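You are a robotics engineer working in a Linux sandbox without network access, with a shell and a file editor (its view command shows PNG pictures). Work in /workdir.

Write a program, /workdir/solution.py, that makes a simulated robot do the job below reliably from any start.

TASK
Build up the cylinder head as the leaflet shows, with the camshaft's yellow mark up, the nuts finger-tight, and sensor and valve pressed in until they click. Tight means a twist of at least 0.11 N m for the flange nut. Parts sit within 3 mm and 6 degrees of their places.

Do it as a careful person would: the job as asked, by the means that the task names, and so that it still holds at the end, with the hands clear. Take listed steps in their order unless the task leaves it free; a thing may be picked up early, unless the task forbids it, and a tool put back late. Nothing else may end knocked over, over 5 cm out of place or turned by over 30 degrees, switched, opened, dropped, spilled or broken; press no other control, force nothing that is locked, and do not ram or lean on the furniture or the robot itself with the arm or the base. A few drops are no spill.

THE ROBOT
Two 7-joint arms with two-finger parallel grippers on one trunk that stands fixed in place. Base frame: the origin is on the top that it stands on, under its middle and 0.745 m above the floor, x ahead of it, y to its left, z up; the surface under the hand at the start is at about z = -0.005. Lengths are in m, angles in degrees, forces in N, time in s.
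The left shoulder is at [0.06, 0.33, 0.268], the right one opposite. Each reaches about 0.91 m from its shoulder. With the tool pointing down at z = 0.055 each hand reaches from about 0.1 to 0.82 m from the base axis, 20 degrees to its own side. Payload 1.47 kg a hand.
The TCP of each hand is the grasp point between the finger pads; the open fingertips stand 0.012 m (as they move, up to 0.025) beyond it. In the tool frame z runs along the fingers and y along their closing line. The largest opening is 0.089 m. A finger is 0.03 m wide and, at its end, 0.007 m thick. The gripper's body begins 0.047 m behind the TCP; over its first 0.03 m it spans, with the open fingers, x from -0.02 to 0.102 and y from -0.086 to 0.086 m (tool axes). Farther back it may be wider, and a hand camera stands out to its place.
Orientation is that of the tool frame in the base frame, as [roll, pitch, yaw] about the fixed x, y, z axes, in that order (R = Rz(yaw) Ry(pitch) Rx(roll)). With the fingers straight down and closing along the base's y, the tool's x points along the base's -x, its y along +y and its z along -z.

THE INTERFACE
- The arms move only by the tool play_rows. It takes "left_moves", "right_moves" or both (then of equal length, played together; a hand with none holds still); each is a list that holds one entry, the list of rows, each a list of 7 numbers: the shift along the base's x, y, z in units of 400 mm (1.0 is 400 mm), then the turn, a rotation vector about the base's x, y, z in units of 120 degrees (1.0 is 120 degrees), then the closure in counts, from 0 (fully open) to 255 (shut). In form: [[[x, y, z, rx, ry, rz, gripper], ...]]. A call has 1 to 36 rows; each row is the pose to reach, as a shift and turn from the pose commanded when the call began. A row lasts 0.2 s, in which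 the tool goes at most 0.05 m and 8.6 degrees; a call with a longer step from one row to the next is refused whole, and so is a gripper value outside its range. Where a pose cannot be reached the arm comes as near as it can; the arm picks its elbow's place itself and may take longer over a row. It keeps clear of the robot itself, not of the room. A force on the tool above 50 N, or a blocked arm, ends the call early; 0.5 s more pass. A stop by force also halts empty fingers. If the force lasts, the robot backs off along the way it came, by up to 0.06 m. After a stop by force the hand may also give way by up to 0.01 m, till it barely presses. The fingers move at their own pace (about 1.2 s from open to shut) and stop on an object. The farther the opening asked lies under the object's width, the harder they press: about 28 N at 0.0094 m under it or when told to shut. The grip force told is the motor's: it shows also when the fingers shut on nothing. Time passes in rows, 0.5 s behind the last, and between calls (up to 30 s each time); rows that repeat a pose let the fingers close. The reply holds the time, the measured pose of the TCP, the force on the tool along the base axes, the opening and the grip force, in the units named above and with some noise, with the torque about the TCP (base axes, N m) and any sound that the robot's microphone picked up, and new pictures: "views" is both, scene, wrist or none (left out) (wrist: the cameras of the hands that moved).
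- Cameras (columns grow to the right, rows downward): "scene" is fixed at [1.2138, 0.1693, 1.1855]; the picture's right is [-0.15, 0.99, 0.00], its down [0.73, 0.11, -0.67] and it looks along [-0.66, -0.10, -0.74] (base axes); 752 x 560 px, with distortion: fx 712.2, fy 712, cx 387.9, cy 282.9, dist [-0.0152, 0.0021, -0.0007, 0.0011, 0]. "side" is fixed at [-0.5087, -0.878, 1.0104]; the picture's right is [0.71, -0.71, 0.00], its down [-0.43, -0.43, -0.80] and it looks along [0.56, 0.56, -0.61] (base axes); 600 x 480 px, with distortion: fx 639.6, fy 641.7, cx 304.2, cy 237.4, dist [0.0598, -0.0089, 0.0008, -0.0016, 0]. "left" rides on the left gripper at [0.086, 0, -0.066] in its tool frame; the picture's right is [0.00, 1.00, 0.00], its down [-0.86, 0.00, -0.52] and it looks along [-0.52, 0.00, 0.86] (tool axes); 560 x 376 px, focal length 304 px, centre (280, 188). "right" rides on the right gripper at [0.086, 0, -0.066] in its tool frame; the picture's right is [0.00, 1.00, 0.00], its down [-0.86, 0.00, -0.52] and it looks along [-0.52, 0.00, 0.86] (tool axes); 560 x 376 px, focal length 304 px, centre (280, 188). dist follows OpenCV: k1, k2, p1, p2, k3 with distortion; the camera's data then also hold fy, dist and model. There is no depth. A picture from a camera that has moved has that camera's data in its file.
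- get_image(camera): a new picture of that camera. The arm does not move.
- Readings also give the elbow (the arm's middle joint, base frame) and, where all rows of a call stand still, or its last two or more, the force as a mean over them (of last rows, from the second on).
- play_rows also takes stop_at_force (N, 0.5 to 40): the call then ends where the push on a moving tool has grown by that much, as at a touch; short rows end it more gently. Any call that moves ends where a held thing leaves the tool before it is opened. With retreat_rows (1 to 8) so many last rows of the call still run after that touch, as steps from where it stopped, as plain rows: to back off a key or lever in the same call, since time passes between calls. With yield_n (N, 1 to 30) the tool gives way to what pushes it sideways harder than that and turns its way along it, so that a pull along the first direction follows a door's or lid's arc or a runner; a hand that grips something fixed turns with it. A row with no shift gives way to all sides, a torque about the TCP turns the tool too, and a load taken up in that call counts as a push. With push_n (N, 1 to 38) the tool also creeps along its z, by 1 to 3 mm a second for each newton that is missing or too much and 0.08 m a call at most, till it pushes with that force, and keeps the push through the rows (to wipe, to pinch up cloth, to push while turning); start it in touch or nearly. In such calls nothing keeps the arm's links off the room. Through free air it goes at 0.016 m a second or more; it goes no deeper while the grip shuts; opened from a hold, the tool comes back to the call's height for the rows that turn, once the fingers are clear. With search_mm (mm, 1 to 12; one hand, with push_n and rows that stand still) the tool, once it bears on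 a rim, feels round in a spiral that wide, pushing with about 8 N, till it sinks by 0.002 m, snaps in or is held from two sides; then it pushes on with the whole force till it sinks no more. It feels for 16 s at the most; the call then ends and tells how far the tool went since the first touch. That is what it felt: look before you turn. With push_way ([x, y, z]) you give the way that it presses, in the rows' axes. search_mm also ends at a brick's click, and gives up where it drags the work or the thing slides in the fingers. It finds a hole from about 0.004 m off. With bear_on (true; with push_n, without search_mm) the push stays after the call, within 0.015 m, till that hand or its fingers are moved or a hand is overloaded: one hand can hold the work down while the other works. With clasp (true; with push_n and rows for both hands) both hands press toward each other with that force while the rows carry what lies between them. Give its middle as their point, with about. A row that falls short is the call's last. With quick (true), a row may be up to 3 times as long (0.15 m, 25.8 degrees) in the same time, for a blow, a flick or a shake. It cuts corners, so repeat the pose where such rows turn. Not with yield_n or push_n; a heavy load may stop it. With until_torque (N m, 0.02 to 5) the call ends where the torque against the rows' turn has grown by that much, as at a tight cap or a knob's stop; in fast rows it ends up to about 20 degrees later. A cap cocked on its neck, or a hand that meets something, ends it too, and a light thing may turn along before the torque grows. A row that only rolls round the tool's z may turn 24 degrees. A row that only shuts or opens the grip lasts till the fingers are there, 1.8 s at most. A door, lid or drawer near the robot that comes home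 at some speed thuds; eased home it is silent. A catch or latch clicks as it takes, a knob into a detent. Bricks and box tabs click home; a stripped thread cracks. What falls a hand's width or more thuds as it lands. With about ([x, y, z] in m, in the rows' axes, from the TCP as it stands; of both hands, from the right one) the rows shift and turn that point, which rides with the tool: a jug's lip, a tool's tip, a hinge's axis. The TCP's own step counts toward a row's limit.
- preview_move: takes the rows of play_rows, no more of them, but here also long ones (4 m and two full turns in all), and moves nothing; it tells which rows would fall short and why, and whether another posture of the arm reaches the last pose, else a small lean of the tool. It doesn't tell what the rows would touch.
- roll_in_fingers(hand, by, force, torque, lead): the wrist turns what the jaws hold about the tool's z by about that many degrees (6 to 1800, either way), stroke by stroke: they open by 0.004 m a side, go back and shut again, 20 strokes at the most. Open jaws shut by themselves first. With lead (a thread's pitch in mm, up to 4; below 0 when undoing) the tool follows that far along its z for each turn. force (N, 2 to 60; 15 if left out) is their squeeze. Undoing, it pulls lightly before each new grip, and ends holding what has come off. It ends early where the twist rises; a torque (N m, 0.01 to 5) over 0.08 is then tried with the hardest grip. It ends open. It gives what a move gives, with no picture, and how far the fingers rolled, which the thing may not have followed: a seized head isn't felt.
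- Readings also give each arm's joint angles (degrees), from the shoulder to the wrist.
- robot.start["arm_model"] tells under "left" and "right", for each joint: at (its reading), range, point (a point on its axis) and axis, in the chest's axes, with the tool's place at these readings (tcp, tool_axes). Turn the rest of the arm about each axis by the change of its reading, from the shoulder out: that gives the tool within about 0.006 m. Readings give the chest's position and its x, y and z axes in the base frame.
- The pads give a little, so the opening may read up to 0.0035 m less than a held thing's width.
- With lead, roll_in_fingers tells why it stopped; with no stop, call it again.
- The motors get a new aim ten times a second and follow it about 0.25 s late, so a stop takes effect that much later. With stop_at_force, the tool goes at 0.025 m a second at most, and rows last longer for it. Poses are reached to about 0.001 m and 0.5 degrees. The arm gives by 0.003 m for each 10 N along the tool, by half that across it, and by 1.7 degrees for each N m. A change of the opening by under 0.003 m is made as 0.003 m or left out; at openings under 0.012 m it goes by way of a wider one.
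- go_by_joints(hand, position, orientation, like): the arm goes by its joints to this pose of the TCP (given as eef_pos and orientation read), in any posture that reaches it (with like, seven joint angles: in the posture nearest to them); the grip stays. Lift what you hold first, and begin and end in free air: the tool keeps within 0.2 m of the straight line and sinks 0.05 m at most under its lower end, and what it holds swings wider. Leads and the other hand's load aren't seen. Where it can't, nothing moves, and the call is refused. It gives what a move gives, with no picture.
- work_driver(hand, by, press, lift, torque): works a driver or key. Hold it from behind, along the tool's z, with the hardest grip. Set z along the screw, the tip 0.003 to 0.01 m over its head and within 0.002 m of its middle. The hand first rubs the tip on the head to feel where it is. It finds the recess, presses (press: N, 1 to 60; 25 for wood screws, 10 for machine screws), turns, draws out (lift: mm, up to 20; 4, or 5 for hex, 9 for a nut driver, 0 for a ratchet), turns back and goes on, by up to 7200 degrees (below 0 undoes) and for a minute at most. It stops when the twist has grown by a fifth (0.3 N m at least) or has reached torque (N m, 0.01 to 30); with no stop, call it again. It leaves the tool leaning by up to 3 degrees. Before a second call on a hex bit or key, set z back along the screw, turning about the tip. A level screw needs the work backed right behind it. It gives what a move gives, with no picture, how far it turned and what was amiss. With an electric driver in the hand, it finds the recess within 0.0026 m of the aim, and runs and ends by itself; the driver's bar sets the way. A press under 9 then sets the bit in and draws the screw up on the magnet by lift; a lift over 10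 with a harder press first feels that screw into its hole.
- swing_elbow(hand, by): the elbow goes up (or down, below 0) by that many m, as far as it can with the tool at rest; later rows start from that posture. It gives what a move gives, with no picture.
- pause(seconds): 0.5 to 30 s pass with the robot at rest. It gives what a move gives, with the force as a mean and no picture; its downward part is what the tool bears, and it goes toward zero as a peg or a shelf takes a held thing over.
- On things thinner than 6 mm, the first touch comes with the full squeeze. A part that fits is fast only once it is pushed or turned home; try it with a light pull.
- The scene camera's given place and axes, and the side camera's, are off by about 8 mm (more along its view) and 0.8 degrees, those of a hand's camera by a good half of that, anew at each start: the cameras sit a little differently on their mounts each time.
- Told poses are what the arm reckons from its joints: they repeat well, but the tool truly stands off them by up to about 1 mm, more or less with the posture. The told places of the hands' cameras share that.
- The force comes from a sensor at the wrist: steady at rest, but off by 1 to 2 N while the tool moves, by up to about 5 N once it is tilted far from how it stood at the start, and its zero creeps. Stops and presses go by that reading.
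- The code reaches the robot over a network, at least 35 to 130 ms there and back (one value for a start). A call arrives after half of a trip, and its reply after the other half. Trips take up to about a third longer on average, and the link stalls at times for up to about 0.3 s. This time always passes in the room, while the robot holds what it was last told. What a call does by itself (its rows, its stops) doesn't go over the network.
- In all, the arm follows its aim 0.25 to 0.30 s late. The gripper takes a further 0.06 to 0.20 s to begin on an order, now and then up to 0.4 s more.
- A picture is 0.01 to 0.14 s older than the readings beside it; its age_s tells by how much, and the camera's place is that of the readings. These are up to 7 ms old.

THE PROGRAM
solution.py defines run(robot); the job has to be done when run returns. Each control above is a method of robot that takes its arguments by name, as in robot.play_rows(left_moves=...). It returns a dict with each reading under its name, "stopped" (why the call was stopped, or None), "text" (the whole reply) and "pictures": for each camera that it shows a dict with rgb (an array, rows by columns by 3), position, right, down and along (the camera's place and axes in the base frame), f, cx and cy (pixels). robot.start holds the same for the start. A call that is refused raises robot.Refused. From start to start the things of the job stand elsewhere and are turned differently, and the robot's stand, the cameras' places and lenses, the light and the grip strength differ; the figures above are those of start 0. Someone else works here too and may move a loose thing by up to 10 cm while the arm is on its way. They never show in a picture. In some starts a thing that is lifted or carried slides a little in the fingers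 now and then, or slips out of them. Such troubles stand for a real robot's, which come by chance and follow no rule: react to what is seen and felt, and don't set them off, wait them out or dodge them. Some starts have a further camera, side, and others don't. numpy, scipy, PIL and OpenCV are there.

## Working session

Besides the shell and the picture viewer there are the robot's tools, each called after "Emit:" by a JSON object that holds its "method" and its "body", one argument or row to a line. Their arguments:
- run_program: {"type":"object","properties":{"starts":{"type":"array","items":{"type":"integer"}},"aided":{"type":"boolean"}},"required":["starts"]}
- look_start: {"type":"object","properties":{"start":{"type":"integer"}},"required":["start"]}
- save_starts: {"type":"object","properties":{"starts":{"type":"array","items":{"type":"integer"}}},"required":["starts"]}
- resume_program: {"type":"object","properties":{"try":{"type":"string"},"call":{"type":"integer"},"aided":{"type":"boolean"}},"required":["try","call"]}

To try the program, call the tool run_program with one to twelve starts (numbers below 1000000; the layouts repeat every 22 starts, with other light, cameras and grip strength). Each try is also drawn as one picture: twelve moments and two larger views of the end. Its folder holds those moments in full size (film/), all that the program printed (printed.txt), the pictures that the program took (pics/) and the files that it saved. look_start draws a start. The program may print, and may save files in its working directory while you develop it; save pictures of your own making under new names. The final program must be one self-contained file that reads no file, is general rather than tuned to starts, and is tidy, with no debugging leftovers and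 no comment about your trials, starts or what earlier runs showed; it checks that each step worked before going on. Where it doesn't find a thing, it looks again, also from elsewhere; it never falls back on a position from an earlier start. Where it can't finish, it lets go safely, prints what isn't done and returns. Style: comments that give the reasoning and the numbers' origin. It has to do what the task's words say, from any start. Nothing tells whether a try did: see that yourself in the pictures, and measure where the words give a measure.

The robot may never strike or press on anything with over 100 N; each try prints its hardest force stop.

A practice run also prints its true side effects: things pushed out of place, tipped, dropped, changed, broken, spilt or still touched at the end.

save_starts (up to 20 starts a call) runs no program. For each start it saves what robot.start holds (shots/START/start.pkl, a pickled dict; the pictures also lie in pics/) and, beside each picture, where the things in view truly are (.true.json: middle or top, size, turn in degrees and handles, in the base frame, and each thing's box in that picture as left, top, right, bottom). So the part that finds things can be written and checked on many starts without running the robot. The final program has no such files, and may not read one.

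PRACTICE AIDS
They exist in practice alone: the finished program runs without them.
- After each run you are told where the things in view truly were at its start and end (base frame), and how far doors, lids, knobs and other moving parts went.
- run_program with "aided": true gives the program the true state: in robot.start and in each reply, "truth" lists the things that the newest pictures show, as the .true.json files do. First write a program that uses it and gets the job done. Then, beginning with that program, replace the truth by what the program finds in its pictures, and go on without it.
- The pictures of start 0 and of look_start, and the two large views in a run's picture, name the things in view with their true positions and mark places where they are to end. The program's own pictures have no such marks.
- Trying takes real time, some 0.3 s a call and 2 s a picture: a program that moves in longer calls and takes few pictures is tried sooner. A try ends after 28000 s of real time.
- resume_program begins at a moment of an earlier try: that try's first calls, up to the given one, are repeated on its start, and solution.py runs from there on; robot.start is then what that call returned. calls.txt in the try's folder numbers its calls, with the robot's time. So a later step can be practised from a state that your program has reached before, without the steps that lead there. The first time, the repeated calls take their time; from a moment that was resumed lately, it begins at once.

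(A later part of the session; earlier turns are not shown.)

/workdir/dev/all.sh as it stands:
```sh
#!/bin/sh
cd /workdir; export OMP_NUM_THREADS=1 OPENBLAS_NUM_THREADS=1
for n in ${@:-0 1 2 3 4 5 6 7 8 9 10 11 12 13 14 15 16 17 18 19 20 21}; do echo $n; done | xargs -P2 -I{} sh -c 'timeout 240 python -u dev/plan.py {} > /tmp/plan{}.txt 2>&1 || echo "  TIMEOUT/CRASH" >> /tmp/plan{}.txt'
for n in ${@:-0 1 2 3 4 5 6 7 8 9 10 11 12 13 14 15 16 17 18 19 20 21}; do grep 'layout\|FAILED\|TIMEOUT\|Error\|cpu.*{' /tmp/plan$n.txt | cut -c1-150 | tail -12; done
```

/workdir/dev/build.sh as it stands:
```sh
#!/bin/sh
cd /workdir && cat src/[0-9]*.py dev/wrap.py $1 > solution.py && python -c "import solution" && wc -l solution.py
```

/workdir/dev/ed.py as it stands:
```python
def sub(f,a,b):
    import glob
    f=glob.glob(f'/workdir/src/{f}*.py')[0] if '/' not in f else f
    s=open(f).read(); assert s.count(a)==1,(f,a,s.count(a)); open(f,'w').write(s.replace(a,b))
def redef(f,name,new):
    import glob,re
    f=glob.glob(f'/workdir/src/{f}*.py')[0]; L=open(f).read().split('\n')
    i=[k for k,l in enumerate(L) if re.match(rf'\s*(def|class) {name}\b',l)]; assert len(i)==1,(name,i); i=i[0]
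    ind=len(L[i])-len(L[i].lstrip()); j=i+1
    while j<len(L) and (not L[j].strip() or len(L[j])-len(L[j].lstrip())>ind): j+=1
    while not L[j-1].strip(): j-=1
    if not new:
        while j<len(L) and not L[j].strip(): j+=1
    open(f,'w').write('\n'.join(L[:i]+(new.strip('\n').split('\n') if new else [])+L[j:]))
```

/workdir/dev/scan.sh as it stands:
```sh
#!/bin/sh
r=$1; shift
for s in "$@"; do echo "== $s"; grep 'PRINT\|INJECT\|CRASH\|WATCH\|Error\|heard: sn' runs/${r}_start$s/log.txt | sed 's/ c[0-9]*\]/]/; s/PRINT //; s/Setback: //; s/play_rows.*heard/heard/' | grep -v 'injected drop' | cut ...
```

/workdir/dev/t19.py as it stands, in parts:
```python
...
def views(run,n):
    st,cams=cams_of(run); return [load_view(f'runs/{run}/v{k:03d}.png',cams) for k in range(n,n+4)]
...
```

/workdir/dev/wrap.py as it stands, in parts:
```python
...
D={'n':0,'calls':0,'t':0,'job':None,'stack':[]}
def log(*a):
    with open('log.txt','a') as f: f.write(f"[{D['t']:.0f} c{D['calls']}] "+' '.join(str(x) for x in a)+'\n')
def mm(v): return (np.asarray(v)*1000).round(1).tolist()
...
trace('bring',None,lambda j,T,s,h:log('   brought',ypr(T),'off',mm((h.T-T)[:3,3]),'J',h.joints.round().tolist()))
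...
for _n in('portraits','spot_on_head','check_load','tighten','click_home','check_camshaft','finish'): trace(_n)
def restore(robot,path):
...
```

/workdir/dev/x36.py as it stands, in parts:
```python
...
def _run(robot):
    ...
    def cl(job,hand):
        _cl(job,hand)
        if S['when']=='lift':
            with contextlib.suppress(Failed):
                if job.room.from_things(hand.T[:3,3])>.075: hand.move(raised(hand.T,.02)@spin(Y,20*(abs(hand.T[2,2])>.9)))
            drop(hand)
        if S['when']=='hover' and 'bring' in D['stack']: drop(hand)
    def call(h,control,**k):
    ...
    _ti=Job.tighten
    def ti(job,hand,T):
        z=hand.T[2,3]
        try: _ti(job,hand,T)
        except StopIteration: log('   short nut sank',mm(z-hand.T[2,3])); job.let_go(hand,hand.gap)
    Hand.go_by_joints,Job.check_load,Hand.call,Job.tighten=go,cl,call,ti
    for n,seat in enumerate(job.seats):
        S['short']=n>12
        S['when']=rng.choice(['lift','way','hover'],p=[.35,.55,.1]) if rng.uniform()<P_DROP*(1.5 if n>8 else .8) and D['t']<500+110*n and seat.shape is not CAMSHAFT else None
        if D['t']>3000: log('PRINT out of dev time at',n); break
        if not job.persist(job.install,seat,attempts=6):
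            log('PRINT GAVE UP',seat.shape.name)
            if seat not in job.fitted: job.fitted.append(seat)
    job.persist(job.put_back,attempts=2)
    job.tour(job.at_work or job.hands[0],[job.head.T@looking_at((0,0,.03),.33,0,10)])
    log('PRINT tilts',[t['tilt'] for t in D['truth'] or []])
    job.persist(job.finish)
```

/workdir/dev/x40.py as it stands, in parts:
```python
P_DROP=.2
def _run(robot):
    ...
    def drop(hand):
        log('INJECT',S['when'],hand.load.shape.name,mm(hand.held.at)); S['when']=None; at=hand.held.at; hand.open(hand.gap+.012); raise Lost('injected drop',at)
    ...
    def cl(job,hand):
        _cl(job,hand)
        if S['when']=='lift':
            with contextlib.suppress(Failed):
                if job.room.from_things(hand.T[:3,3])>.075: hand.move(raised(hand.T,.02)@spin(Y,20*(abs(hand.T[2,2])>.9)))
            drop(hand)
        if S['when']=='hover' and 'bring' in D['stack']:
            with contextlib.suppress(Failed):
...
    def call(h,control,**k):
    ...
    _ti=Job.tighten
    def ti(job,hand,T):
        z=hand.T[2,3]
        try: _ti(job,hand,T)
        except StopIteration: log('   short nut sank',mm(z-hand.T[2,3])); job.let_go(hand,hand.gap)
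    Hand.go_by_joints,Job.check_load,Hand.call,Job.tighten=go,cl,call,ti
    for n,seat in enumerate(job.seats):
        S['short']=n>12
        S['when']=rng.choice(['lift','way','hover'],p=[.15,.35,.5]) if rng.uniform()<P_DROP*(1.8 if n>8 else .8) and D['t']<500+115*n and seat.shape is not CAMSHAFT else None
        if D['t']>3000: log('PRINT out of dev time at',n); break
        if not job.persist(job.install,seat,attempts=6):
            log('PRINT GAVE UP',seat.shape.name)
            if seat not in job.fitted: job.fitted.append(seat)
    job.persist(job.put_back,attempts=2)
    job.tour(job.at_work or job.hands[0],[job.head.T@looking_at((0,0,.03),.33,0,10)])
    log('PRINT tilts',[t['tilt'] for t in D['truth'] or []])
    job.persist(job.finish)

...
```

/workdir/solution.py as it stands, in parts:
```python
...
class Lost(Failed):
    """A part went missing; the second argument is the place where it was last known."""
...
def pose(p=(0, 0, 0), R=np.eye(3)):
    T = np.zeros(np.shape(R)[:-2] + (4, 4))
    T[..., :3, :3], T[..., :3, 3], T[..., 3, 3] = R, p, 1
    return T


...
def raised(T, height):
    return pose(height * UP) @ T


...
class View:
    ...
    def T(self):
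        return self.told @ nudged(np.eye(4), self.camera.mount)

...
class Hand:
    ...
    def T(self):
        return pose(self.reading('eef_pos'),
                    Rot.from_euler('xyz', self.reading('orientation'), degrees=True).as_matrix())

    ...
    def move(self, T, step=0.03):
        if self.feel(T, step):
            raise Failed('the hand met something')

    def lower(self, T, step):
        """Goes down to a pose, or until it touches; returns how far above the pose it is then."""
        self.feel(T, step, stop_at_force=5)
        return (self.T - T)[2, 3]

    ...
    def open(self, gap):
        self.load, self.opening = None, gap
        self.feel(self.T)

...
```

```bash
cd /workdir && cat > /tmp/e.py <<'EOF'
exec(open('dev/ed.py').read())
if 'CHANGE' not in open('dev/wrap.py').read():
  sub('/workdir/dev/wrap.py',"for _n in('check_load',","""_cp,_tu=changed_place,tumbled
def on_head(): return [(t['name'][:8],mm(t['centre']),t['tilt']) for t in D.get('truth') or [] if t['centre'][2]>.08 and all(math.dist(t['centre'],s.at)>.004 for s in D['job'].fitted) and t['name']!='camshaft']
def changed_place(b,a,*r):
    p,s=_cp(b,a,*r); log('   CHANGE',*[v.name for v in b[:1]+a[:1]],len(b),len(a),mm(p),'score %.2f'%s,'true',on_head()); return p,s
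def tumbled(kind,place,views,others):
    b=_tu(kind,place,views,others); log('   TUMBLED',kind.name,views[0].name,len(views),mm(b.part.at),'tilt %.0f'%np.degrees(np.arccos(b.part.T[2,2].clip(-1,1))),'share %.2f'%b.share); return b
for _n in('portraits','spot_on_head','check_load',""")
s=open('dev/x36.py').read()
s=s.replace("""        if S['when']=='hover' and 'bring' in D['stack']: drop(hand)""","""        if S['when']=='hover' and 'bring' in D['stack']:
            with contextlib.suppress(Failed):
                hand.move(pose([*rng.uniform(-.014,.014,2),0])@hand.T); hand.lower(raised(hand.T,-rng.uniform(0,.025)),.005)
            if hand.load: drop(hand)
            raise Lost('injected drop',hand.T[:3,3])""")
s=s.replace("p=[.35,.55,.1]) if rng.uniform()<P_DROP*(1.5 if n>8 else .8) and D['t']<500+110*n","p=[.15,.35,.5]) if rng.uniform()<P_DROP*(1.8 if n>8 else .8) and D['t']<500+115*n")
s+='''
_cp2=changed_place
def changed_place(*a):
    p,s=_cp2(*a); return p,s+.12
'''
open('dev/x40.py','w').write(s)
EOF
python /tmp/e.py; cat dev/build.sh; sh dev/build.sh dev/x40.py; python -m pyflakes solution.py 2>&1 | head; python -c "import ast;ast.parse(open('solution.py').read())"; tail -5 solution.py; OMP_NUM_THREADS=1 sh dev/all.sh 8 9 17 18 19 20 | sed 's/{.*}//'
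```

```text
#!/bin/sh
cd /workdir && cat src/[0-9]*.py dev/wrap.py $1 > solution.py && python -c "import solution" && wc -l solution.py
2204 solution.py
python3.13: No module named pyflakes
    job.persist(job.finish)

_cp2=changed_place
def changed_place(*a):
    p,s=_cp2(*a); return p,s+.12
layout 8
  cpu 138  H 19 19 20 20 20 20 20 20 21 21 21 21 21 21 21 21 22 22 22 24 29 legs 59 portraits 4
layout 9
  cpu 76  H 21 21 21 21 21 21 21 21 21 21 21 22 22 22 23 26 29 legs 58 portraits 4
layout 17
  cpu 114  H 21 21 21 21 21 21 21 21 21 21 21 21 21 22 22 22 22 23 29 31 legs 70 portraits 4
layout 18
  cpu 56  H 21 21 21 21 21 21 21 22 22 22 22 25 28 34 legs 56 portraits 4
layout 19
  cpu 71  H 17 20 21 21 21 21 21 21 21 21 21 21 21 22 22 22 29 legs 57 portraits 4
layout 20
  cpu 95  H 20 20 20 20 20 20 20 20 20 21 21 21 21 21 21 23 28 legs 60 portraits 4
```

Emit:
{"method": "run_program", "body": {
  "starts": [30,31,34,35,36,39,40,41,42,43,59,67],
  "aided": true
}}

```text
start 30: the program did not end by itself; ended at 155 s after 83 calls; force stops 0; side effects: none; picture: runs/040_start30/film.png
truly, at the start (base frame, m): exhaust tappet middle [0.154, -0.051, 0.006], turned 91.0 degrees; inlet tappet middle [0.442, 0.533, 0.006], turned -52.0 degrees; inlet tappet middle [0.218, 0.542, 0.006], turned 90.0 degrees; exhaust tappet middle [0.299, 0.478, 0.006], turned 35.0 degrees; exhaust tappet middle [0.137, 0.241, 0.006], turned 81.0 degrees; inlet tappet middle [0.585, 0.126, 0.006], turned 110.0 degrees; inlet tappet middle [0.304, 0.306, 0.006], turned -118.0 degrees; exhaust tappet middle [0.171, 0.591, 0.006], turned -114.0 degrees; camshaft middle [0.221, 0.157, 0.032], turned -83.0 degrees; bearing cap middle [0.18, -0.253, 0.006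], turned -9.0 degrees; bearing cap middle [0.141, -0.133, 0.006], turned -102.0 degrees; bearing cap middle [0.434, -0.361, 0.006], turned 120.0 degrees; flange nut middle [0.24, -0.108, -0.001], turned -82.0 degrees; flange nut middle [0.492, -0.124, -0.001], turned 144.0 degrees; flange nut middle [0.216, -0.179, -0.001], turned 69.0 degrees; flange nut middle [0.466, 0.03, -0.001], turned -156.0 degrees
truly, at the end (base frame, m): exhaust tappet middle [0.154, -0.051, 0.006], turned 91.0 degrees; inlet tappet middle [0.442, 0.533, 0.006], turned -52.0 degrees; inlet tappet middle [0.218, 0.542, 0.006], turned 90.0 degrees; exhaust tappet middle [0.299, 0.478, 0.006], turned 35.0 degrees; exhaust tappet middle [0.137, 0.241, 0.006], turned 81.0 degrees; inlet tappet middle [0.585, 0.126, 0.006], turned 110.0 degrees; inlet tappet middle [0.304, 0.306, 0.006], turned -118.0 degrees; exhaust tappet middle [0.171, 0.591, 0.006], turned -114.0 degrees; camshaft middle [0.221, 0.157, 0.032], turned -83.0 degrees; bearing cap middle [0.18, -0.253, 0.006], turned -9.0 degrees; bearing cap middle [0.141, -0.133, 0.006], turned -102.0 degrees; bearing cap middle [0.434, -0.361, 0.006], turned 120.0 degrees; flange nut middle [0.24, -0.108, -0.001], turned -82.0 degrees; flange nut middle [0.492, -0.124, -0.001], turned 144.0 degrees; flange nut middle [0.216, -0.179, -0.001], turned 69.0 degrees; flange nut middle [0.466, 0.03, -0.001], turned -156.0 degrees

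start 31: the program ran to its end; ended at 3104 s after 1280 calls; force stops 0; side effects: none; picture: runs/040_start31/film.png
truly, at the start (base frame, m): exhaust tappet middle [0.155, 0.062, 0.013], turned -75.0 degrees; inlet tappet middle [0.293, 0.138, 0.013], turned 127.0 degrees; inlet tappet middle [0.297, 0.329, 0.013], turned -23.0 degrees; exhaust tappet middle [0.265, 0.581, 0.013], turned -68.0 degrees; exhaust tappet middle [0.082, 0.088, 0.013], turned 8.0 degrees; inlet tappet middle [0.313, 0.385, 0.013], turned -35.0 degrees; inlet tappet middle [0.471, 0.509, 0.013], turned -14.0 degrees; exhaust tappet middle [0.228, 0.477, 0.013], turned 0.0 degrees; camshaft middle [0.23, 0.096, 0.039], turned -92.0 degrees; bearing cap middle [0.298, -0.221, 0.013], turned -174.0 degrees; bearing cap middle [0.371, -0.149, 0.013], turned -163.0 degrees; bearing cap middle [0.413, -0.356, 0.013], turned 112.0 degrees; flange nut middle [0.491, -0.176, 0.006], turned 106.0 degrees; flange nut middle [0.138, -0.223, 0.006], turned 43.0 degrees; flange nut middle [0.333, -0.297, 0.006], turned 50.0 degrees; flange nut middle [0.412, -0.257, 0.006], turned -138.0 degrees
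truly, at the end (base frame, m): exhaust tappet middle [0.381, 0.113, 0.111], turned 166.0 degrees; inlet tappet middle [0.383, 0.184, 0.111], turned 34.0 degrees; inlet tappet middle [0.382, 0.148, 0.111], turned 141.0 degrees; exhaust tappet middle [0.379, 0.053, 0.111], turned 111.0 degrees; exhaust tappet middle [0.376, -0.053, 0.111], turned -99.0 degrees; inlet tappet middle [0.378, 0.018, 0.111], turned 175.0 degrees; inlet tappet middle [0.377, -0.018, 0.111], turned 28.0 degrees; exhaust tappet middle [0.384, 0.22, 0.111], turned 143.0 degrees; camshaft middle [0.38, 0.092, 0.14], turned -92.0 degrees; bearing cap middle [0.385, 0.251, 0.154], turned -92.0 degrees; bearing cap middle [0.375, -0.083, 0.154], turned -92.0 degrees; bearing cap middle [0.38, 0.084, 0.154], turned 88.0 degrees; flange nut middle [0.356, 0.084, 0.173], turned 69.0 degrees; flange nut middle [0.409, 0.249, 0.177], turned -102.0 degrees; flange nut middle [0.361, 0.251, 0.177], turned 92.0 degrees; flange nut middle [0.404, 0.083, 0.177], turned 48.0 degrees

start 34: the program ran to its end; ended at 2777 s after 1469 calls; force stops 0; side effects: none; picture: runs/040_start34/film.png
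truly, at the start (base frame, m): exhaust tappet middle [0.367, 0.211, 0.008], turned 80.0 degrees; inlet tappet middle [0.382, 0.485, 0.008], turned -119.0 degrees; inlet tappet middle [0.572, -0.016, 0.008], turned 150.0 degrees; exhaust tappet middle [0.3, 0.224, 0.008], turned -34.0 degrees; exhaust tappet middle [0.258, 0.305, 0.008], turned -155.0 degrees; inlet tappet middle [0.581, 0.237, 0.008], turned 24.0 degrees; inlet tappet middle [0.23, 0.227, 0.008], turned -39.0 degrees; exhaust tappet middle [0.626, 0.14, 0.008], turned -130.0 degrees; camshaft middle [0.189, -0.116, 0.015], turned -88.0 degrees; bearing cap middle [0.497, -0.066, 0.008], turned -58.0 degrees; bearing cap middle [0.408, -0.335, 0.008], turned -91.0 degrees; bearing cap middle [0.309, -0.286, 0.008], turned 16.0 degrees; flange nut middle [0.485, -0.262, 0.001], turned -57.0 degrees; flange nut middle [0.328, -0.377, 0.001], turned 90.0 degrees; flange nut middle [0.45, -0.403, 0.001], turned 152.0 degrees; flange nut middle [0.256, -0.16, 0.001], turned -33.0 degrees
truly, at the end (base frame, m):

start 35: the program ran to its end; ended at 2534 s after 1184 calls; force stops 0; side effects: none; picture: runs/040_start35/film.png
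truly, at the start (base frame, m): exhaust tappet middle [0.255, 0.189, 0.01], turned -97.0 degrees; inlet tappet middle [0.498, 0.005, 0.01], turned 45.0 degrees; inlet tappet middle [0.579, 0.085, 0.01], turned -75.0 degrees; exhaust tappet middle [0.08, 0.188, 0.01], turned -10.0 degrees; exhaust tappet middle [0.244, 0.306, 0.01], turned 52.0 degrees; inlet tappet middle [0.502, 0.108, 0.01], turned -111.0 degrees; inlet tappet middle [0.293, 0.428, 0.01], turned 37.0 degrees; exhaust tappet middle [0.162, 0.127, 0.01], turned 108.0 degrees; camshaft middle [0.176, -0.179, 0.017], turned 87.0 degrees; bearing cap middle [0.464, -0.245, 0.01], turned -136.0 degrees; bearing cap middle [0.366, -0.237, 0.01], turned 117.0 degrees; bearing cap middle [0.397, -0.356, 0.01], turned 151.0 degrees; flange nut middle [0.32, -0.434, 0.003], turned 63.0 degrees; flange nut middle [0.308, -0.348, 0.003], turned -101.0 degrees; flange nut middle [0.21, -0.277, 0.003], turned 83.0 degrees; flange nut middle [0.223, -0.329, 0.003], turned -61.0 degrees
truly, at the end (base frame, m): exhaust tappet middle [0.377, -0.167, 0.108], turned 100.0 degrees; inlet tappet middle [0.371, 0.071, 0.108], turned -1.0 degrees; inlet tappet middle [0.375, -0.095, 0.108], turned 126.0 degrees; exhaust tappet middle [0.37, 0.107, 0.108], turned -38.0 degrees; exhaust tappet middle [0.373, 0.001, 0.108], turned -171.0 degrees; inlet tappet middle [0.372, 0.035, 0.108], turned 177.0 degrees; inlet tappet middle [0.376, -0.13, 0.108], turned 173.0 degrees; exhaust tappet middle [0.374, -0.059, 0.108], turned 19.0 degrees; camshaft middle [0.374, -0.021, 0.137], turned -89.0 degrees; bearing cap middle [0.378, -0.197, 0.151], turned -89.0 degrees; bearing cap middle [0.37, 0.138, 0.151], turned 91.0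 degrees; bearing cap middle [0.374, -0.029, 0.151], turned -89.0 degrees; flange nut middle [0.32, -0.434, 0.003], turned 63.0 degrees; flange nut middle [0.308, -0.348, 0.003], turned -101.0 degrees; flange nut middle [0.33, 0.024, 0.102], turned 92.0 degrees; flange nut middle [0.223, -0.329, 0.003], turned -61.0 degrees

start 36: the program ran to its end; ended at 3044 s after 1260 calls; force stops 0; side effects: none; picture: runs/040_start36/film.png
truly, at the start (base frame, m): exhaust tappet middle [0.521, 0.412, 0.005], turned -102.0 degrees; inlet tappet middle [0.573, 0.405, 0.005], turned -101.0 degrees; inlet tappet middle [0.181, 0.58, 0.005], turned 179.0 degrees; exhaust tappet middle [0.182, 0.01, 0.005], turned 68.0 degrees; exhaust tappet middle [0.374, 0.352, 0.005], turned -137.0 degrees; inlet tappet middle [0.126, 0.478, 0.005], turned -126.0 degrees; inlet tappet middle [0.315, 0.501, 0.005], turned -115.0 degrees; exhaust tappet middle [0.341, 0.66, 0.005], turned -179.0 degrees; camshaft middle [0.294, 0.126, 0.032], turned -94.0 degrees; bearing cap middle [0.364, -0.133, 0.005], turned -116.0 degrees; bearing cap middle [0.496, -0.097, 0.005], turned -36.0 degrees; bearing cap middle [0.412, -0.222, 0.005], turned 158.0 degrees; flange nut middle [0.443, -0.161, -0.002], turned -174.0 degrees; flange nut middle [0.149, -0.145, -0.002], turned -99.0 degrees; flange nut middle [0.467, -0.223, -0.002], turned 151.0 degrees; flange nut middle [0.43, -0.08, -0.002], turned -35.0 degrees
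truly, at the end (base frame, m): exhaust tappet middle [0.409, -0.023, 0.103], turned 82.0 degrees; inlet tappet middle [0.407, 0.013, 0.103], turned -158.0 degrees; inlet tappet middle [0.405, 0.049, 0.103], turned 121.0 degrees; exhaust tappet middle [0.398, 0.143, 0.103], turned -18.0 degrees; exhaust tappet middle [0.391, 0.25, 0.103], turned 101.0 degrees; inlet tappet middle [0.394, 0.214, 0.103], turned -163.0 degrees; inlet tappet middle [0.396, 0.179, 0.103], turned 119.0 degrees; exhaust tappet middle [0.402, 0.084, 0.103], turned 155.0 degrees; camshaft middle [0.4, 0.122, 0.133], turned -86.0 degrees; bearing cap middle [0.39, 0.28, 0.146], turned -86.0 degrees; bearing cap middle [0.411, -0.053, 0.146], turned 94.0 degrees; bearing cap middle [0.401, 0.114, 0.146], turned 94.0 degrees; flange nut middle [0.366, 0.279, 0.169], turned 52.0 degrees; flange nut middle [0.149, -0.145, -0.002], turned -99.0 degrees; flange nut middle [0.376, 0.112, 0.165], turned -104.0 degrees; flange nut middle [0.43, -0.08, -0.002], turned -35.0 degrees

start 39: the program ran to its end; ended at 3408 s after 1611 calls; force stops 0; side effects: none; picture: runs/040_start39/film.png
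truly, at the start (base frame, m): exhaust tappet middle [0.323, 0.364, 0.011], turned 175.0 degrees; inlet tappet middle [0.448, -0.057, 0.011], turned 0.0 degrees; inlet tappet middle [0.28, 0.412, 0.011], turned 9.0 degrees; exhaust tappet middle [0.317, 0.286, 0.011], turned 49.0 degrees; exhaust tappet middle [0.423, 0.439, 0.011], turned 123.0 degrees; inlet tappet middle [0.341, 0.541, 0.011], turned -25.0 degrees; inlet tappet middle [0.357, 0.425, 0.011], turned 147.0 degrees; exhaust tappet middle [0.15, 0.351, 0.011], turned 171.0 degrees; camshaft middle [0.202, 0.081, 0.037], turned -96.0 degrees; bearing cap middle [0.099, -0.2, 0.011], turned 167.0 degrees; bearing cap middle [0.227, -0.286, 0.011], turned 177.0 degrees; bearing cap middle [0.376, -0.2, 0.011], turned -109.0 degrees; flange nut middle [0.417, -0.45, 0.004], turned -118.0 degrees; flange nut middle [0.381, -0.258, 0.004], turned -155.0 degrees; flange nut middle [0.306, -0.233, 0.004], turned -61.0 degrees; flange nut middle [0.327, -0.5, 0.004], turned 94.0 degrees
truly, at the end (base frame, m): exhaust tappet middle [0.321, -0.025, 0.109], turned 39.0 degrees; inlet tappet middle [0.323, 0.07, 0.109], turned 89.0 degrees; inlet tappet middle [0.324, 0.106, 0.109], turned -111.0 degrees; exhaust tappet middle [0.319, -0.132, 0.109], turned -86.0 degrees; exhaust tappet middle [0.322, 0.035, 0.109], turned 63.0 degrees; inlet tappet middle [0.32, -0.096, 0.109], turned 79.0 degrees; inlet tappet middle [0.321, -0.06, 0.109], turned 86.0 degrees; exhaust tappet middle [0.324, 0.142, 0.109], turned -96.0 degrees; camshaft middle [0.322, 0.013, 0.138], turned -91.0 degrees; bearing cap middle [0.319, -0.162, 0.152], turned -91.0 degrees; bearing cap middle [0.322, 0.005, 0.152], turned 89.0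 degrees; bearing cap middle [0.325, 0.172, 0.152], turned 89.0 degrees; flange nut middle [0.301, 0.172, 0.175], turned 179.0 degrees; flange nut middle [0.298, 0.005, 0.171], turned 133.0 degrees; flange nut middle [0.349, 0.171, 0.175], turned 88.0 degrees; flange nut middle [0.346, 0.004, 0.175], turned -71.0 degrees

start 40: the program ran to its end; ended at 3025 s after 1347 calls; force stops 0; side effects: none; picture: runs/040_start40/film.png
truly, at the start (base frame, m): exhaust tappet middle [0.361, 0.282, 0.006], turned 15.0 degrees; inlet tappet middle [0.395, 0.35, 0.006], turned -49.0 degrees; inlet tappet middle [0.333, 0.346, 0.006], turned -43.0 degrees; exhaust tappet middle [0.535, 0.258, 0.006], turned 34.0 degrees; exhaust tappet middle [0.24, 0.297, 0.006], turned 99.0 degrees; inlet tappet middle [0.515, 0.118, 0.006], turned 82.0 degrees; inlet tappet middle [0.194, 0.408, 0.006], turned 80.0 degrees; exhaust tappet middle [0.581, 0.42, 0.006], turned -79.0 degrees; camshaft middle [0.277, 0.037, 0.032], turned -95.0 degrees; bearing cap middle [0.535, 0.034, 0.006], turned -111.0 degrees; bearing cap middle [0.325, -0.232, 0.006], turned -26.0 degrees; bearing cap middle [0.456, -0.224, 0.006], turned 36.0 degrees; flange nut middle [0.266, -0.167, -0.001], turned -159.0 degrees; flange nut middle [0.181, -0.144, -0.001], turned -78.0 degrees; flange nut middle [0.442, -0.437, -0.001], turned -69.0 degrees; flange nut middle [0.182, -0.107, -0.001], turned -28.0 degrees
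truly, at the end (base frame, m): exhaust tappet middle [0.401, -0.008, 0.104], turned 61.0 degrees; inlet tappet middle [0.403, -0.079, 0.104], turned -139.0 degrees; inlet tappet middle [0.404, -0.041, 0.115], turned 112.0 degrees; exhaust tappet middle [0.4, 0.052, 0.104], turned 112.0 degrees; exhaust tappet middle [0.404, -0.115, 0.104], turned -19.0 degrees; inlet tappet middle [0.398, 0.087, 0.104], turned -35.0 degrees; inlet tappet middle [0.398, 0.122, 0.104], turned -98.0 degrees; exhaust tappet middle [0.397, 0.159, 0.104], turned 145.0 degrees; camshaft middle [0.278, -0.48, 0.013], turned -179.0 degrees; bearing cap middle [0.404, -0.145, 0.147], turned -89.0 degrees; bearing cap middle [0.4, 0.022, 0.147], turned 91.0 degrees; bearing cap middle [0.396, 0.189, 0.147], turned 91.0 degrees; flange nut middle [0.266, -0.167, -0.001], turned -159.0 degrees; flange nut middle [0.424, 0.022, 0.17], turned 111.0 degrees; flange nut middle [0.372, 0.188, 0.17], turned 52.0 degrees; flange nut middle [0.376, 0.021, 0.166], turned -106.0 degrees

start 41: the program ran to its end; ended at 3136 s after 1292 calls; force stops 0; side effects: none; picture: runs/040_start41/film.png
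truly, at the start (base frame, m): exhaust tappet middle [0.288, 0.098, 0.009], turned -39.0 degrees; inlet tappet middle [0.443, 0.339, 0.009], turned 38.0 degrees; inlet tappet middle [0.211, 0.167, 0.009], turned 133.0 degrees; exhaust tappet middle [0.576, -0.008, 0.009], turned 69.0 degrees; exhaust tappet middle [0.118, 0.152, 0.009], turned -16.0 degrees; inlet tappet middle [0.208, 0.408, 0.009], turned -161.0 degrees; inlet tappet middle [0.561, 0.134, 0.009], turned 13.0 degrees; exhaust tappet middle [0.372, 0.191, 0.009], turned -132.0 degrees; camshaft middle [0.166, -0.19, 0.016], turned -95.0 degrees; bearing cap middle [0.314, -0.465, 0.009], turned -142.0 degrees; bearing cap middle [0.296, -0.565, 0.009], turned 148.0 degrees; bearing cap middle [0.412, -0.444, 0.009], turned 133.0 degrees; flange nut middle [0.177, -0.445, 0.002], turned -129.0 degrees; flange nut middle [0.22, -0.441, 0.002], turned -77.0 degrees; flange nut middle [0.306, -0.334, 0.002], turned -166.0 degrees; flange nut middle [0.371, -0.541, 0.002], turned -21.0 degrees
truly, at the end (base frame, m): exhaust tappet middle [0.374, 0.026, 0.107], turned 126.0 degrees; inlet tappet middle [0.373, -0.176, 0.107], turned 6.0 degrees; inlet tappet middle [0.373, -0.212, 0.107], turned 72.0 degrees; exhaust tappet middle [0.373, -0.248, 0.107], turned 114.0 degrees; exhaust tappet middle [0.374, -0.142, 0.107], turned -46.0 degrees; inlet tappet middle [0.375, -0.01, 0.107], turned 93.0 degrees; inlet tappet middle [0.374, -0.047, 0.107], turned -119.0 degrees; exhaust tappet middle [0.374, -0.081, 0.107], turned -162.0 degrees; camshaft middle [0.374, -0.103, 0.136], turned -90.0 degrees; bearing cap middle [0.374, -0.111, 0.15], turned 89.0 degrees; bearing cap middle [0.373, -0.279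, 0.15], turned -91.0 degrees; bearing cap middle [0.375, 0.055, 0.15], turned 90.0 degrees; flange nut middle [0.396, -0.279, 0.173], turned 49.0 degrees; flange nut middle [0.348, -0.278, 0.174], turned -55.0 degrees; flange nut middle [0.351, 0.056, 0.173], turned 95.0 degrees; flange nut middle [0.35, -0.111, 0.169], turned 44.0 degrees

start 42: the program ran to its end; ended at 4337 s after 1862 calls; force stops 0; side effects: none; picture: runs/040_start42/film.png
truly, at the start (base frame, m): exhaust tappet middle [0.168, 0.415, 0.003], turned -165.0 degrees; inlet tappet middle [0.401, 0.361, 0.003], turned 147.0 degrees; inlet tappet middle [0.538, 0.505, 0.003], turned -95.0 degrees; exhaust tappet middle [0.394, 0.559, 0.003], turned 151.0 degrees; exhaust tappet middle [0.4, 0.612, 0.003], turned 63.0 degrees; inlet tappet middle [0.284, 0.414, 0.003], turned 20.0 degrees; inlet tappet middle [0.347, 0.466, 0.003], turned 126.0 degrees; camshaft middle [0.122, -0.004, 0.011], turned -96.0 degrees; bearing cap middle [0.159, -0.276, 0.004], turned 51.0 degrees; bearing cap middle [0.344, -0.346, 0.004], turned -61.0 degrees; bearing cap middle [0.234, -0.004, 0.004], turned 35.0 degrees; flange nut middle [0.231, -0.117, -0.004], turned -23.0 degrees; flange nut middle [0.214, -0.216, -0.004], turned -61.0 degrees; flange nut middle [0.342, -0.208, -0.004], turned 48.0 degrees; flange nut middle [0.433, -0.076, -0.004], turned -165.0 degrees; flange nut middle [0.297, -0.085, -0.004], turned 80.0 degrees
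truly, at the end (base frame, m): exhaust tappet middle [0.367, 0.285, 0.101], turned 123.0 degrees; inlet tappet middle [0.366, 0.248, 0.101], turned -118.0 degrees; inlet tappet middle [0.366, 0.212, 0.101], turned 60.0 degrees; exhaust tappet middle [0.365, 0.178, 0.101], turned 140.0 degrees; exhaust tappet middle [0.364, 0.117, 0.101], turned -133.0 degrees; inlet tappet middle [0.363, 0.047, 0.101], turned 79.0 degrees; inlet tappet middle [0.363, 0.083, 0.101], turned -41.0 degrees; exhaust tappet middle [0.362, 0.011, 0.101], turned -102.0 degrees; camshaft middle [0.365, 0.156, 0.131], turned -91.0 degrees; bearing cap middle [0.367, 0.315, 0.144], turned 89.0 degrees; bearing cap middle [0.395, 0.226, 0.119], turned 160.0 degrees; bearing cap middle [0.365, 0.147, 0.144], turned -91.0 degrees; flange nut middle [0.231, -0.117, -0.004], turned -23.0 degrees; flange nut middle [0.214, -0.216, -0.004], turned -61.0 degrees; flange nut middle [0.342, -0.208, -0.004], turned 48.0 degrees; flange nut middle [0.433, -0.076, -0.004], turned -165.0 degrees

start 43: the program ran to its end; ended at 2533 s after 1030 calls; force stops 0; side effects: none; picture: runs/040_start43/film.png
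truly, at the start (base frame, m): exhaust tappet middle [0.311, 0.526, 0.006], turned 34.0 degrees; inlet tappet middle [0.504, 0.043, 0.006], turned 166.0 degrees; inlet tappet middle [0.487, 0.337, 0.006], turned -157.0 degrees; exhaust tappet middle [0.168, 0.414, 0.006], turned 63.0 degrees; exhaust tappet middle [0.082, 0.174, 0.006], turned -30.0 degrees; inlet tappet middle [0.475, 0.396, 0.006], turned -14.0 degrees; inlet tappet middle [0.253, 0.478, 0.006], turned 165.0 degrees; exhaust tappet middle [0.32, 0.445, 0.006], turned 59.0 degrees; camshaft middle [0.197, 0.083, 0.032], turned -84.0 degrees; bearing cap middle [0.442, -0.25, 0.006], turned -177.0 degrees; bearing cap middle [0.072, 0.097, 0.006], turned -104.0 degrees; bearing cap middle [0.381, -0.31, 0.006], turned 11.0 degrees; flange nut middle [0.4, -0.211, -0.001], turned -122.0 degrees; flange nut middle [0.362, -0.119, -0.001], turned -91.0 degrees; flange nut middle [0.228, -0.214, -0.001], turned 82.0 degrees; flange nut middle [0.243, -0.097, -0.001], turned -41.0 degrees
truly, at the end (base frame, m): exhaust tappet middle [0.352, -0.05, 0.104], turned 129.0 degrees; inlet tappet middle [0.504, 0.043, 0.006], turned 166.0 degrees; inlet tappet middle [0.346, 0.022, 0.104], turned -17.0 degrees; exhaust tappet middle [0.33, 0.223, 0.104], turned -52.0 degrees; exhaust tappet middle [0.343, 0.057, 0.104], turned 17.0 degrees; inlet tappet middle [0.335, 0.151, 0.104], turned -130.0 degrees; inlet tappet middle [0.349, -0.014, 0.104], turned 11.0 degrees; exhaust tappet middle [0.338, 0.116, 0.104], turned 152.0 degrees; camshaft middle [0.34, 0.095, 0.133], turned -85.0 degrees; bearing cap middle [0.327, 0.254, 0.147], turned 95.0 degrees; bearing cap middle [0.354, -0.079, 0.147],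 turned -85.0 degrees; bearing cap middle [0.341, 0.087, 0.147], turned -85.0 degrees; flange nut middle [0.351, 0.255, 0.17], turned 113.0 degrees; flange nut middle [0.33, -0.082, 0.17], turned -170.0 degrees; flange nut middle [0.378, -0.078, 0.17], turned 144.0 degrees; flange nut middle [0.317, 0.085, 0.166], turned 138.0 degrees

start 59: the program ran to its end; ended at 3120 s after 1407 calls; force stops 0; side effects: none; picture: runs/040_start59/film.png
truly, at the start (base frame, m): exhaust tappet middle [0.543, 0.182, 0.009], turned -12.0 degrees; inlet tappet middle [0.3, 0.17, 0.009], turned 160.0 degrees; inlet tappet middle [0.448, 0.138, 0.009], turned -141.0 degrees; exhaust tappet middle [0.204, 0.43, 0.009], turned 71.0 degrees; exhaust tappet middle [0.176, 0.282, 0.009], turned 168.0 degrees; inlet tappet middle [0.256, 0.321, 0.009], turned -115.0 degrees; inlet tappet middle [0.552, 0.367, 0.009], turned -77.0 degrees; exhaust tappet middle [0.234, 0.212, 0.009], turned -154.0 degrees; camshaft middle [0.135, -0.069, 0.016], turned -76.0 degrees; bearing cap middle [0.151, -0.383, 0.009], turned -123.0 degrees; bearing cap middle [0.33, -0.524, 0.009], turned -137.0 degrees; bearing cap middle [0.407, -0.296, 0.009], turned -138.0 degrees; flange nut middle [0.418, -0.355, 0.002], turned 4.0 degrees; flange nut middle [0.333, -0.27, 0.002], turned -64.0 degrees; flange nut middle [0.243, -0.435, 0.002], turned 13.0 degrees; flange nut middle [0.375, -0.422, 0.002], turned -161.0 degrees
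truly, at the end (base frame, m): exhaust tappet middle [0.359, -0.096, 0.107], turned 34.0 degrees; inlet tappet middle [0.36, -0.167, 0.107], turned 2.0 degrees; inlet tappet middle [0.357, -0.001, 0.107], turned 116.0 degrees; exhaust tappet middle [0.358, -0.036, 0.107], turned -79.0 degrees; exhaust tappet middle [0.356, 0.07, 0.107], turned 141.0 degrees; inlet tappet middle [0.36, -0.131, 0.107], turned -161.0 degrees; inlet tappet middle [0.357, 0.035, 0.107], turned 165.0 degrees; exhaust tappet middle [0.361, -0.203, 0.107], turned 12.0 degrees; camshaft middle [0.358, -0.058, 0.136], turned -89.0 degrees; bearing cap middle [0.299, -0.494, 0.005], turned -48.0 degrees; bearing cap middle [0.359, -0.066, 0.149], turned 91.0 degrees; bearing cap middle [0.356, 0.101, 0.149], turned 91.0 degrees; flange nut middle [0.337, -0.234, 0.173], turned 171.0 degrees; flange nut middle [0.338, -0.265, 0.002], turned -63.0 degrees; flange nut middle [0.235, -0.5, 0.003], turned -179.0 degrees; flange nut middle [0.38, 0.101, 0.173], turned -70.0 degrees

start 67: the program ran to its end; ended at 2964 s after 1214 calls; force stops 2, the hardest at 83 N; side effects: none; picture: runs/040_start67/film.png
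truly, at the start (base frame, m): exhaust tappet middle [0.526, -0.007, 0.005], turned -27.0 degrees; inlet tappet middle [0.388, 0.398, 0.005], turned -88.0 degrees; inlet tappet middle [0.637, 0.174, 0.005], turned 163.0 degrees; exhaust tappet middle [0.401, 0.553, 0.005], turned -21.0 degrees; exhaust tappet middle [0.585, 0.325, 0.005], turned 105.0 degrees; inlet tappet middle [0.356, 0.615, 0.005], turned 144.0 degrees; inlet tappet middle [0.271, 0.369, 0.005], turned -42.0 degrees; exhaust tappet middle [0.393, 0.501, 0.005], turned 104.0 degrees; camshaft middle [0.14, 0.092, 0.012], turned -94.0 degrees; bearing cap middle [0.24, -0.167, 0.005], turned -109.0 degrees; bearing cap middle [0.156, -0.225, 0.005], turned -153.0 degrees; bearing cap middle [0.379, -0.223, 0.005], turned -160.0 degrees; flange nut middle [0.263, -0.382, -0.002], turned -67.0 degrees; flange nut middle [0.398, -0.32, -0.002], turned 157.0 degrees; flange nut middle [0.023, -0.231, -0.002], turned 62.0 degrees; flange nut middle [0.26, 0.104, -0.002], turned -41.0 degrees
truly, at the end (base frame, m): exhaust tappet middle [0.37, 0.037, 0.103], turned -48.0 degrees; inlet tappet middle [0.366, 0.002, 0.103], turned -3.0 degrees; inlet tappet middle [0.381, 0.132, 0.103], turned 171.0 degrees; exhaust tappet middle [0.358, -0.069, 0.103], turned -117.0 degrees; exhaust tappet middle [0.388, 0.203, 0.103], turned -96.0 degrees; inlet tappet middle [0.362, -0.034, 0.103], turned -133.0 degrees; inlet tappet middle [0.385, 0.167, 0.103], turned -137.0 degrees; exhaust tappet middle [0.377, 0.097, 0.103], turned -53.0 degrees; camshaft middle [0.374, 0.076, 0.132], turned -96.0 degrees; bearing cap middle [0.392, 0.234, 0.146], turned -96.0 degrees; bearing cap middle [0.355, -0.099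, 0.146], turned 83.0 degrees; bearing cap middle [0.373, 0.067, 0.146], turned -96.0 degrees; flange nut middle [0.331, -0.096, 0.169], turned 43.0 degrees; flange nut middle [0.416, 0.23, 0.169], turned 163.0 degrees; flange nut middle [0.379, -0.102, 0.169], turned -17.0 degrees; flange nut middle [0.397, 0.064, 0.169], turned 143.0 degrees
```

```bash
cd /workdir && sh dev/scan.sh 040 30 31 34 35 36 39 40 41 42 43 59 67 | cut -c1-90; tail -22 runs/040_start30/log.txt | cut -c1-160
```

```text
== 30

== 31
[551] INJECT way exhaust tappet [270.1, 503.9, 82.4]
[681] the exhaust tappet lies otherwise than it seemed. (x4)
[1897] INJECT hover flange nut [360.8, 260.8, 202.4]
[2083] the flange nut lies otherwise than it seemed.
[2185] the fingers did not meet the flange nut as expected.
[2567] the flange nut slipped out of the fingers.
[2974] no flange nut can be gripped. (x6)
[2974] GAVE UP flange nut
[3086] heard: snap
[3091] out of dev time at 19
[3097] tilts [0, 0, 0, 0, 0, 0, 0, 0, 0, 0, 0, 0, 0, 0, 0, 0]
== 34
[283] the fingers did not meet the inlet tappet as expected.
[386] INJECT way inlet tappet [232.1, 179.9, 76.0]
[840] something is in the way of the hand.
[993] INJECT hover bearing cap [388.6, -22.5, 208.4]
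[1243] the bearing cap did not go in. (x5)
[1555] GAVE UP bearing cap
[1714] INJECT hover flange nut [357.6, -17.7, 189.1]
[1782] something is in the way of the hand.
[1798] the flange nut lies otherwise than it seemed.
[1798] no flange nut can be gripped. (x3)
[1798] GAVE UP flange nut
[1837] something is in the way of the hand. (x2)
[1856] no flange nut can be gripped. (x4)
[1856] GAVE UP flange nut
[1891] the flange nut lies otherwise than it seemed.
[1912] something is in the way of the hand.
[1927] the flange nut lies otherwise than it seemed.
[1945] something is in the way of the hand.
[1945] no flange nut can be gripped. (x2)
[1945] GAVE UP flange nut
[1976] something is in the way of the hand.
[1976] no flange nut can be gripped. (x3)
[2021] the flange nut lies otherwise than it seemed. (x2)
[2046] GAVE UP flange nut
[2061] the flange nut lies otherwise than it seemed. (x3)
[2286] INJECT way flange nut [374.6, -329.0, 90.4]
[2429] the sensor lies otherwise than it seemed.
[2534] heard: snap
[2587] INJECT lift valve [505.2, 33.8, 48.2]
[2761] heard: snap
[2770] tilts []
== 35
[281] INJECT hover inlet tappet [371.2, -107.5, 148.8]
[621] INJECT way inlet tappet [496.6, 20.6, 79.8]
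[758] INJECT hover inlet tappet [372.9, 72.6, 149.6]
[1422] INJECT lift bearing cap [464.9, -245.7, 50.1]
[1649] INJECT way bearing cap [454.1, -269.2, 83.2]
[1898] INJECT hover flange nut [344.2, -21.9, 194.9]
[1967] no flange nut can be gripped. (x5)
[1967] GAVE UP flange nut
[1967] no flange nut can be gripped. (x6)
[1967] GAVE UP flange nut
[1967] no flange nut can be gripped. (x6)
[1967] GAVE UP flange nut
[1967] no flange nut can be gripped. (x6)
[1967] GAVE UP flange nut
[1967] no flange nut can be gripped. (x6)
[1967] GAVE UP flange nut
[1967] no flange nut can be gripped. (x6)
[1967] GAVE UP flange nut
[2108] INJECT hover sensor [316.6, 61.5, 202.0]
[2382] heard: snap (x2)
[2526] tilts [0, 0, 0, 0, 0, 0, 0, 0, 0, 0, 0, 0, 0, 0, 95, 0]
== 36
[300] INJECT lift inlet tappet [316.3, 500.6, 45.5]
[405] the inlet tappet slipped out of the fingers. (x2)
[634] the inlet tappet lies otherwise than it seemed.
[1059] INJECT hover exhaust tappet [377.9, 243.6, 200.6]
[1134] the exhaust tappet lies otherwise than it seemed.
[1402] the exhaust tappet slipped out of the fingers.
[1635] the exhaust tappet lies otherwise than it seemed.
[1830] the exhaust tappet slipped out of the fingers.
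[3032] out of dev time at 15
[3038] tilts [0, 0, 0, 0, 0, 0, 0, 0, 0, 0, 0, 0, 0, 0, 0, 0]
== 39
[612] the arm cannot go straight there.
[684] the exhaust tappet did not stay where it was laid.
[885] the camshaft has shifted in the fingers.
[1064] INJECT way bearing cap [124.8, -225.5, 54.4]
[1378] INJECT hover flange nut [294.4, 13.6, 199.9]
[1882] the flange nut is not where it was seen.
[2303] the fingers did not meet the flange nut as expected.
[2671] no flange nut was found. (x5)
[3395] GAVE UP flange nut
[3395] out of dev time at 18
[3402] tilts [0, 0, 0, 0, 0, 0, 0, 0, 0, 0, 0, 0, 0, 0, 0, 0]
== 40
[312] INJECT hover inlet tappet [398.4, -49.1, 151.1]
[465] something is in the way of the hand. (x5)
[760] GAVE UP inlet tappet
[1148] INJECT way exhaust tappet [514.7, 179.1, 228.1]
[1301] the exhaust tappet lies otherwise than it seemed. (x2)
[1769] the camshaft did not go in. (x4)
[2036] the camshaft lies otherwise than it seemed.
[2173] the camshaft did not go in.
[2173] GAVE UP camshaft
[2792] the flange nut lies otherwise than it seemed.
[3014] out of dev time at 16
[3019] tilts [0, 0, 53, 0, 0, 0, 0, 0, 5, 0, 0, 0, 0, 0, 0, 0]
== 41
[269] INJECT lift inlet tappet [560.8, 134.9, 48.8]
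[543] INJECT way inlet tappet [369.8, 431.0, 52.1]
[710] the exhaust tappet slipped out of the fingers. (x2)
[1245] the fingers did not meet the bearing cap as expected.
[1428] INJECT way bearing cap [369.4, -540.0, 51.6]
[1605] INJECT way flange nut [387.5, -586.3, 60.3]
[2224] INJECT hover flange nut [359.5, 67.7, 192.1]
[2413] the flange nut slipped out of the fingers.
[3125] out of dev time at 18
[3130] tilts [0, 0, 0, 0, 0, 0, 0, 0, 0, 0, 0, 0, 0, 0, 0, 0]
== 42
[270] the fingers did not meet the inlet tappet as expected.
[934] INJECT hover exhaust tappet [356.3, 281.2, 190.0]
[1377] the camshaft lies otherwise than it seemed.
[1556] INJECT hover bearing cap [366.1, 156.0, 207.1]
[1899] the bearing cap slipped out of the fingers.
[2542] no bearing cap was found. (x6)
[4309] GAVE UP bearing cap
[4309] out of dev time at 12
[4331] tilts [0, 0, 0, 0, 0, 0, 0, 0, 0, 0, 90, 0, 0, 0, 0, 0]
== 43
[325] the inlet tappet slipped out of the fingers.
[426] no inlet tappet can be gripped. (x6)
[426] GAVE UP inlet tappet
[625] the fingers did not meet the exhaust tappet as expected.
[784] the exhaust tappet slipped out of the fingers.
[1863] INJECT way flange nut [364.1, -150.2, 159.1]
[2043] the flange nut lies otherwise than it seemed.
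[2275] INJECT lift sensor [358.4, 337.5, 43.4]
[2341] no sensor can be gripped. (x5)
[2341] GAVE UP sensor
[2515] heard: snap
[2526] tilts [0, 0, 0, 0, 0, 0, 0, 0, 0, 0, 0, 0, 0, 0, 0, 0]
== 59
[246] INJECT hover inlet tappet [361.3, -173.5, 138.2]
[575] INJECT hover inlet tappet [365.3, -142.6, 143.7]
[1779] the place to lay the part down is not free. (x6)
[1824] GAVE UP bearing cap
[1834] the place to lay the part down is not free. (x6)
[1873] GAVE UP flange nut
[1881] the place to lay the part down is not free. (x6)
[1932] GAVE UP flange nut
[1940] INJECT way bearing cap [315.7, -459.7, 72.3]
[2150] INJECT way flange nut [427.5, -334.9, 73.9]
[2414] the flange nut lies otherwise than it seemed.
[2443] the fingers did not meet the flange nut as expected.
[2493] INJECT way flange nut [279.9, -415.2, 38.7]
[2575] the flange nut lies otherwise than it seemed.
[2871] the fingers did not meet the sensor as expected.
[2999] something is in the way of the hand.
[2999] no sensor can be gripped. (x4)
[2999] GAVE UP sensor
[3100] heard: snap
[3111] tilts [0, 0, 0, 0, 0, 0, 0, 0, 0, 90, 0, 0, 0, 0, 95, 0]
== 67
[305] the fingers did not meet the inlet tappet as expected.
[1229] INJECT hover bearing cap [347.4, -98.1, 206.0]
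[1506] the bearing cap lies otherwise than it seemed.
[1527] the hand met something. (x2)
[1634] the bearing cap is not where it was seen.
[1781] no bearing cap can be gripped.
[1781] GAVE UP bearing cap
[2831] heard: snap (x2)
[2956] tilts [0, 0, 0, 0, 0, 0, 0, 0, 0, 0, 0, 0, 0, 0, 0, 0]
[12 c4] survey 
```

```bash
cd /workdir && ls runs/040_start30 | grep -v '^v0' ; ls runs/040_start30 | grep -c png; cat runs/040_start30/printed.txt | tail; tail -3 runs/040_start30/calls.txt | cut -c1-150; tail -2 runs/040_start30/moves.txt | cut -c1-100; grep -m2 'missing\|STATE' runs/040_start31/log.txt; grep -h 'CHANGE\|TUMBLED' runs/040_start*/log.txt | wc -l; for s in 31 34 35 36 39 40 41 42 43 59 67; do grep -h 'CHANGE\|TUMBLED' runs/040_start$s/log.txt | awk -v s=$s '{printf "%s%s", ($3=="CHANGE"?"\n" s " " $1 " ":" | "), $0}' | sed 's/\[[0-9]* c[0-9]*\] *//g; s/CHANGE //; s/TUMBLED [a-z]* *[a-z]* v/v/; s/\.[0-9],/,/g; s/\.[0-9]\]/]/g; s/, /,/g; s/score //; s/share //; s/tilt /t/' | awk '$8>0.03 || $0!~/true \[\]/' | head -5; done | cut -c1-170
```

```text
calls.txt
film
film.png
log.txt
moves.txt
pics
printed.txt
solution.py
35
81 150.2 s go_by_joints
82 153.6 s go_by_joints
83 154.5 s play_rows
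82 153.6 go_by_joints left {} p[316.5, 118.5, 206.0] o[179.9, -55.0, 55.4] F[-1.9, -1.3, 1.4] M[-0.0
83 154.5 play_rows left {} p[316.5, 118.5, 205.9] o[180.0, -54.9, 55.4] F[-1.9, -1.1, 1.8] M[-0.07, 
[156 c83] missing {} odd []
[156 c83] STATE 0 cpu 51
36

34 [1141 v110 v137 4 4 [363,-23,141] 0.45 true [('bearing ',[387,-25,149],0)] | v141 4 [360,-29,141] t78 0.27

35 [412 v038 v060 4 4 [375,-93,112] 0.74 true [('inlet ta',[377,-92,119],48)] | v064 4 [377,-92,119] t47 0.58
35 [848 v038 v101 4 4 [371,74,112] 0.81 true [('inlet ta',[369,71,119],50)] | v105 4 [368,71,119] t50 0.54

39 [2452 v136 v212 4 4 [266,-177,129] 0.04 true [('flange n',[301,172,175],0),('flange n',[349,171,175],0),('flange n',[346,4,175],0)]
39 [2671 v136 v258 4 4 [266,-177,129] 0.04 true [('flange n',[301,172,175],0),('flange n',[349,171,175],0),('flange n',[346,4,175],0)]
39 [2838 v136 v296 4 4 [266,-177,129] 0.04 true [('flange n',[301,172,175],0),('flange n',[349,171,175],0),('flange n',[346,4,175],0)]
39 [3032 v136 v338 4 4 [266,-177,129] 0.04 true [('flange n',[301,172,175],0),('flange n',[349,171,175],0),('flange n',[346,4,175],0)]

42 [1036 v072 v106 4 4 [318,256,105] 0.92 true [('exhaust ',[316,255,104],163)] | v110 4 [315,254,103] t165 0.48
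42 [1754 v146 v173 4 4 [382,235,137] 0.42 true [('bearing ',[395,227,119],90)] | v177 4 [372,234,129] t71 0.27
42 [2086 v146 v210 4 4 [382,231,137] 0.42 true [('bearing ',[395,226,119],90)] | v214 4 [371,237,125] t85 0.28
42 [2523 v146 v270 4 4 [382,235,137] 0.42 true [('bearing ',[395,226,119],90)] | v274 4 [372,230,122] t97 0.31

59 [371 v038 v057 4 4 [359,-158,114] 0.74 true [('inlet ta',[359,-164,117],48)] | v061 4 [359,-164,118] t46 0.59
59 [734 v038 v093 4 4 [359,-130,110] 0.70 true [('inlet ta',[357,-130,118],47)] | v097 4 [356,-130,117] t47 0.59

67 [1436 v095 v134 4 4 [353,-111,98] 0.16 true [('bearing ',[355,-99,146],0)] | v138 4 [355,-103,101] t92 0.48
```

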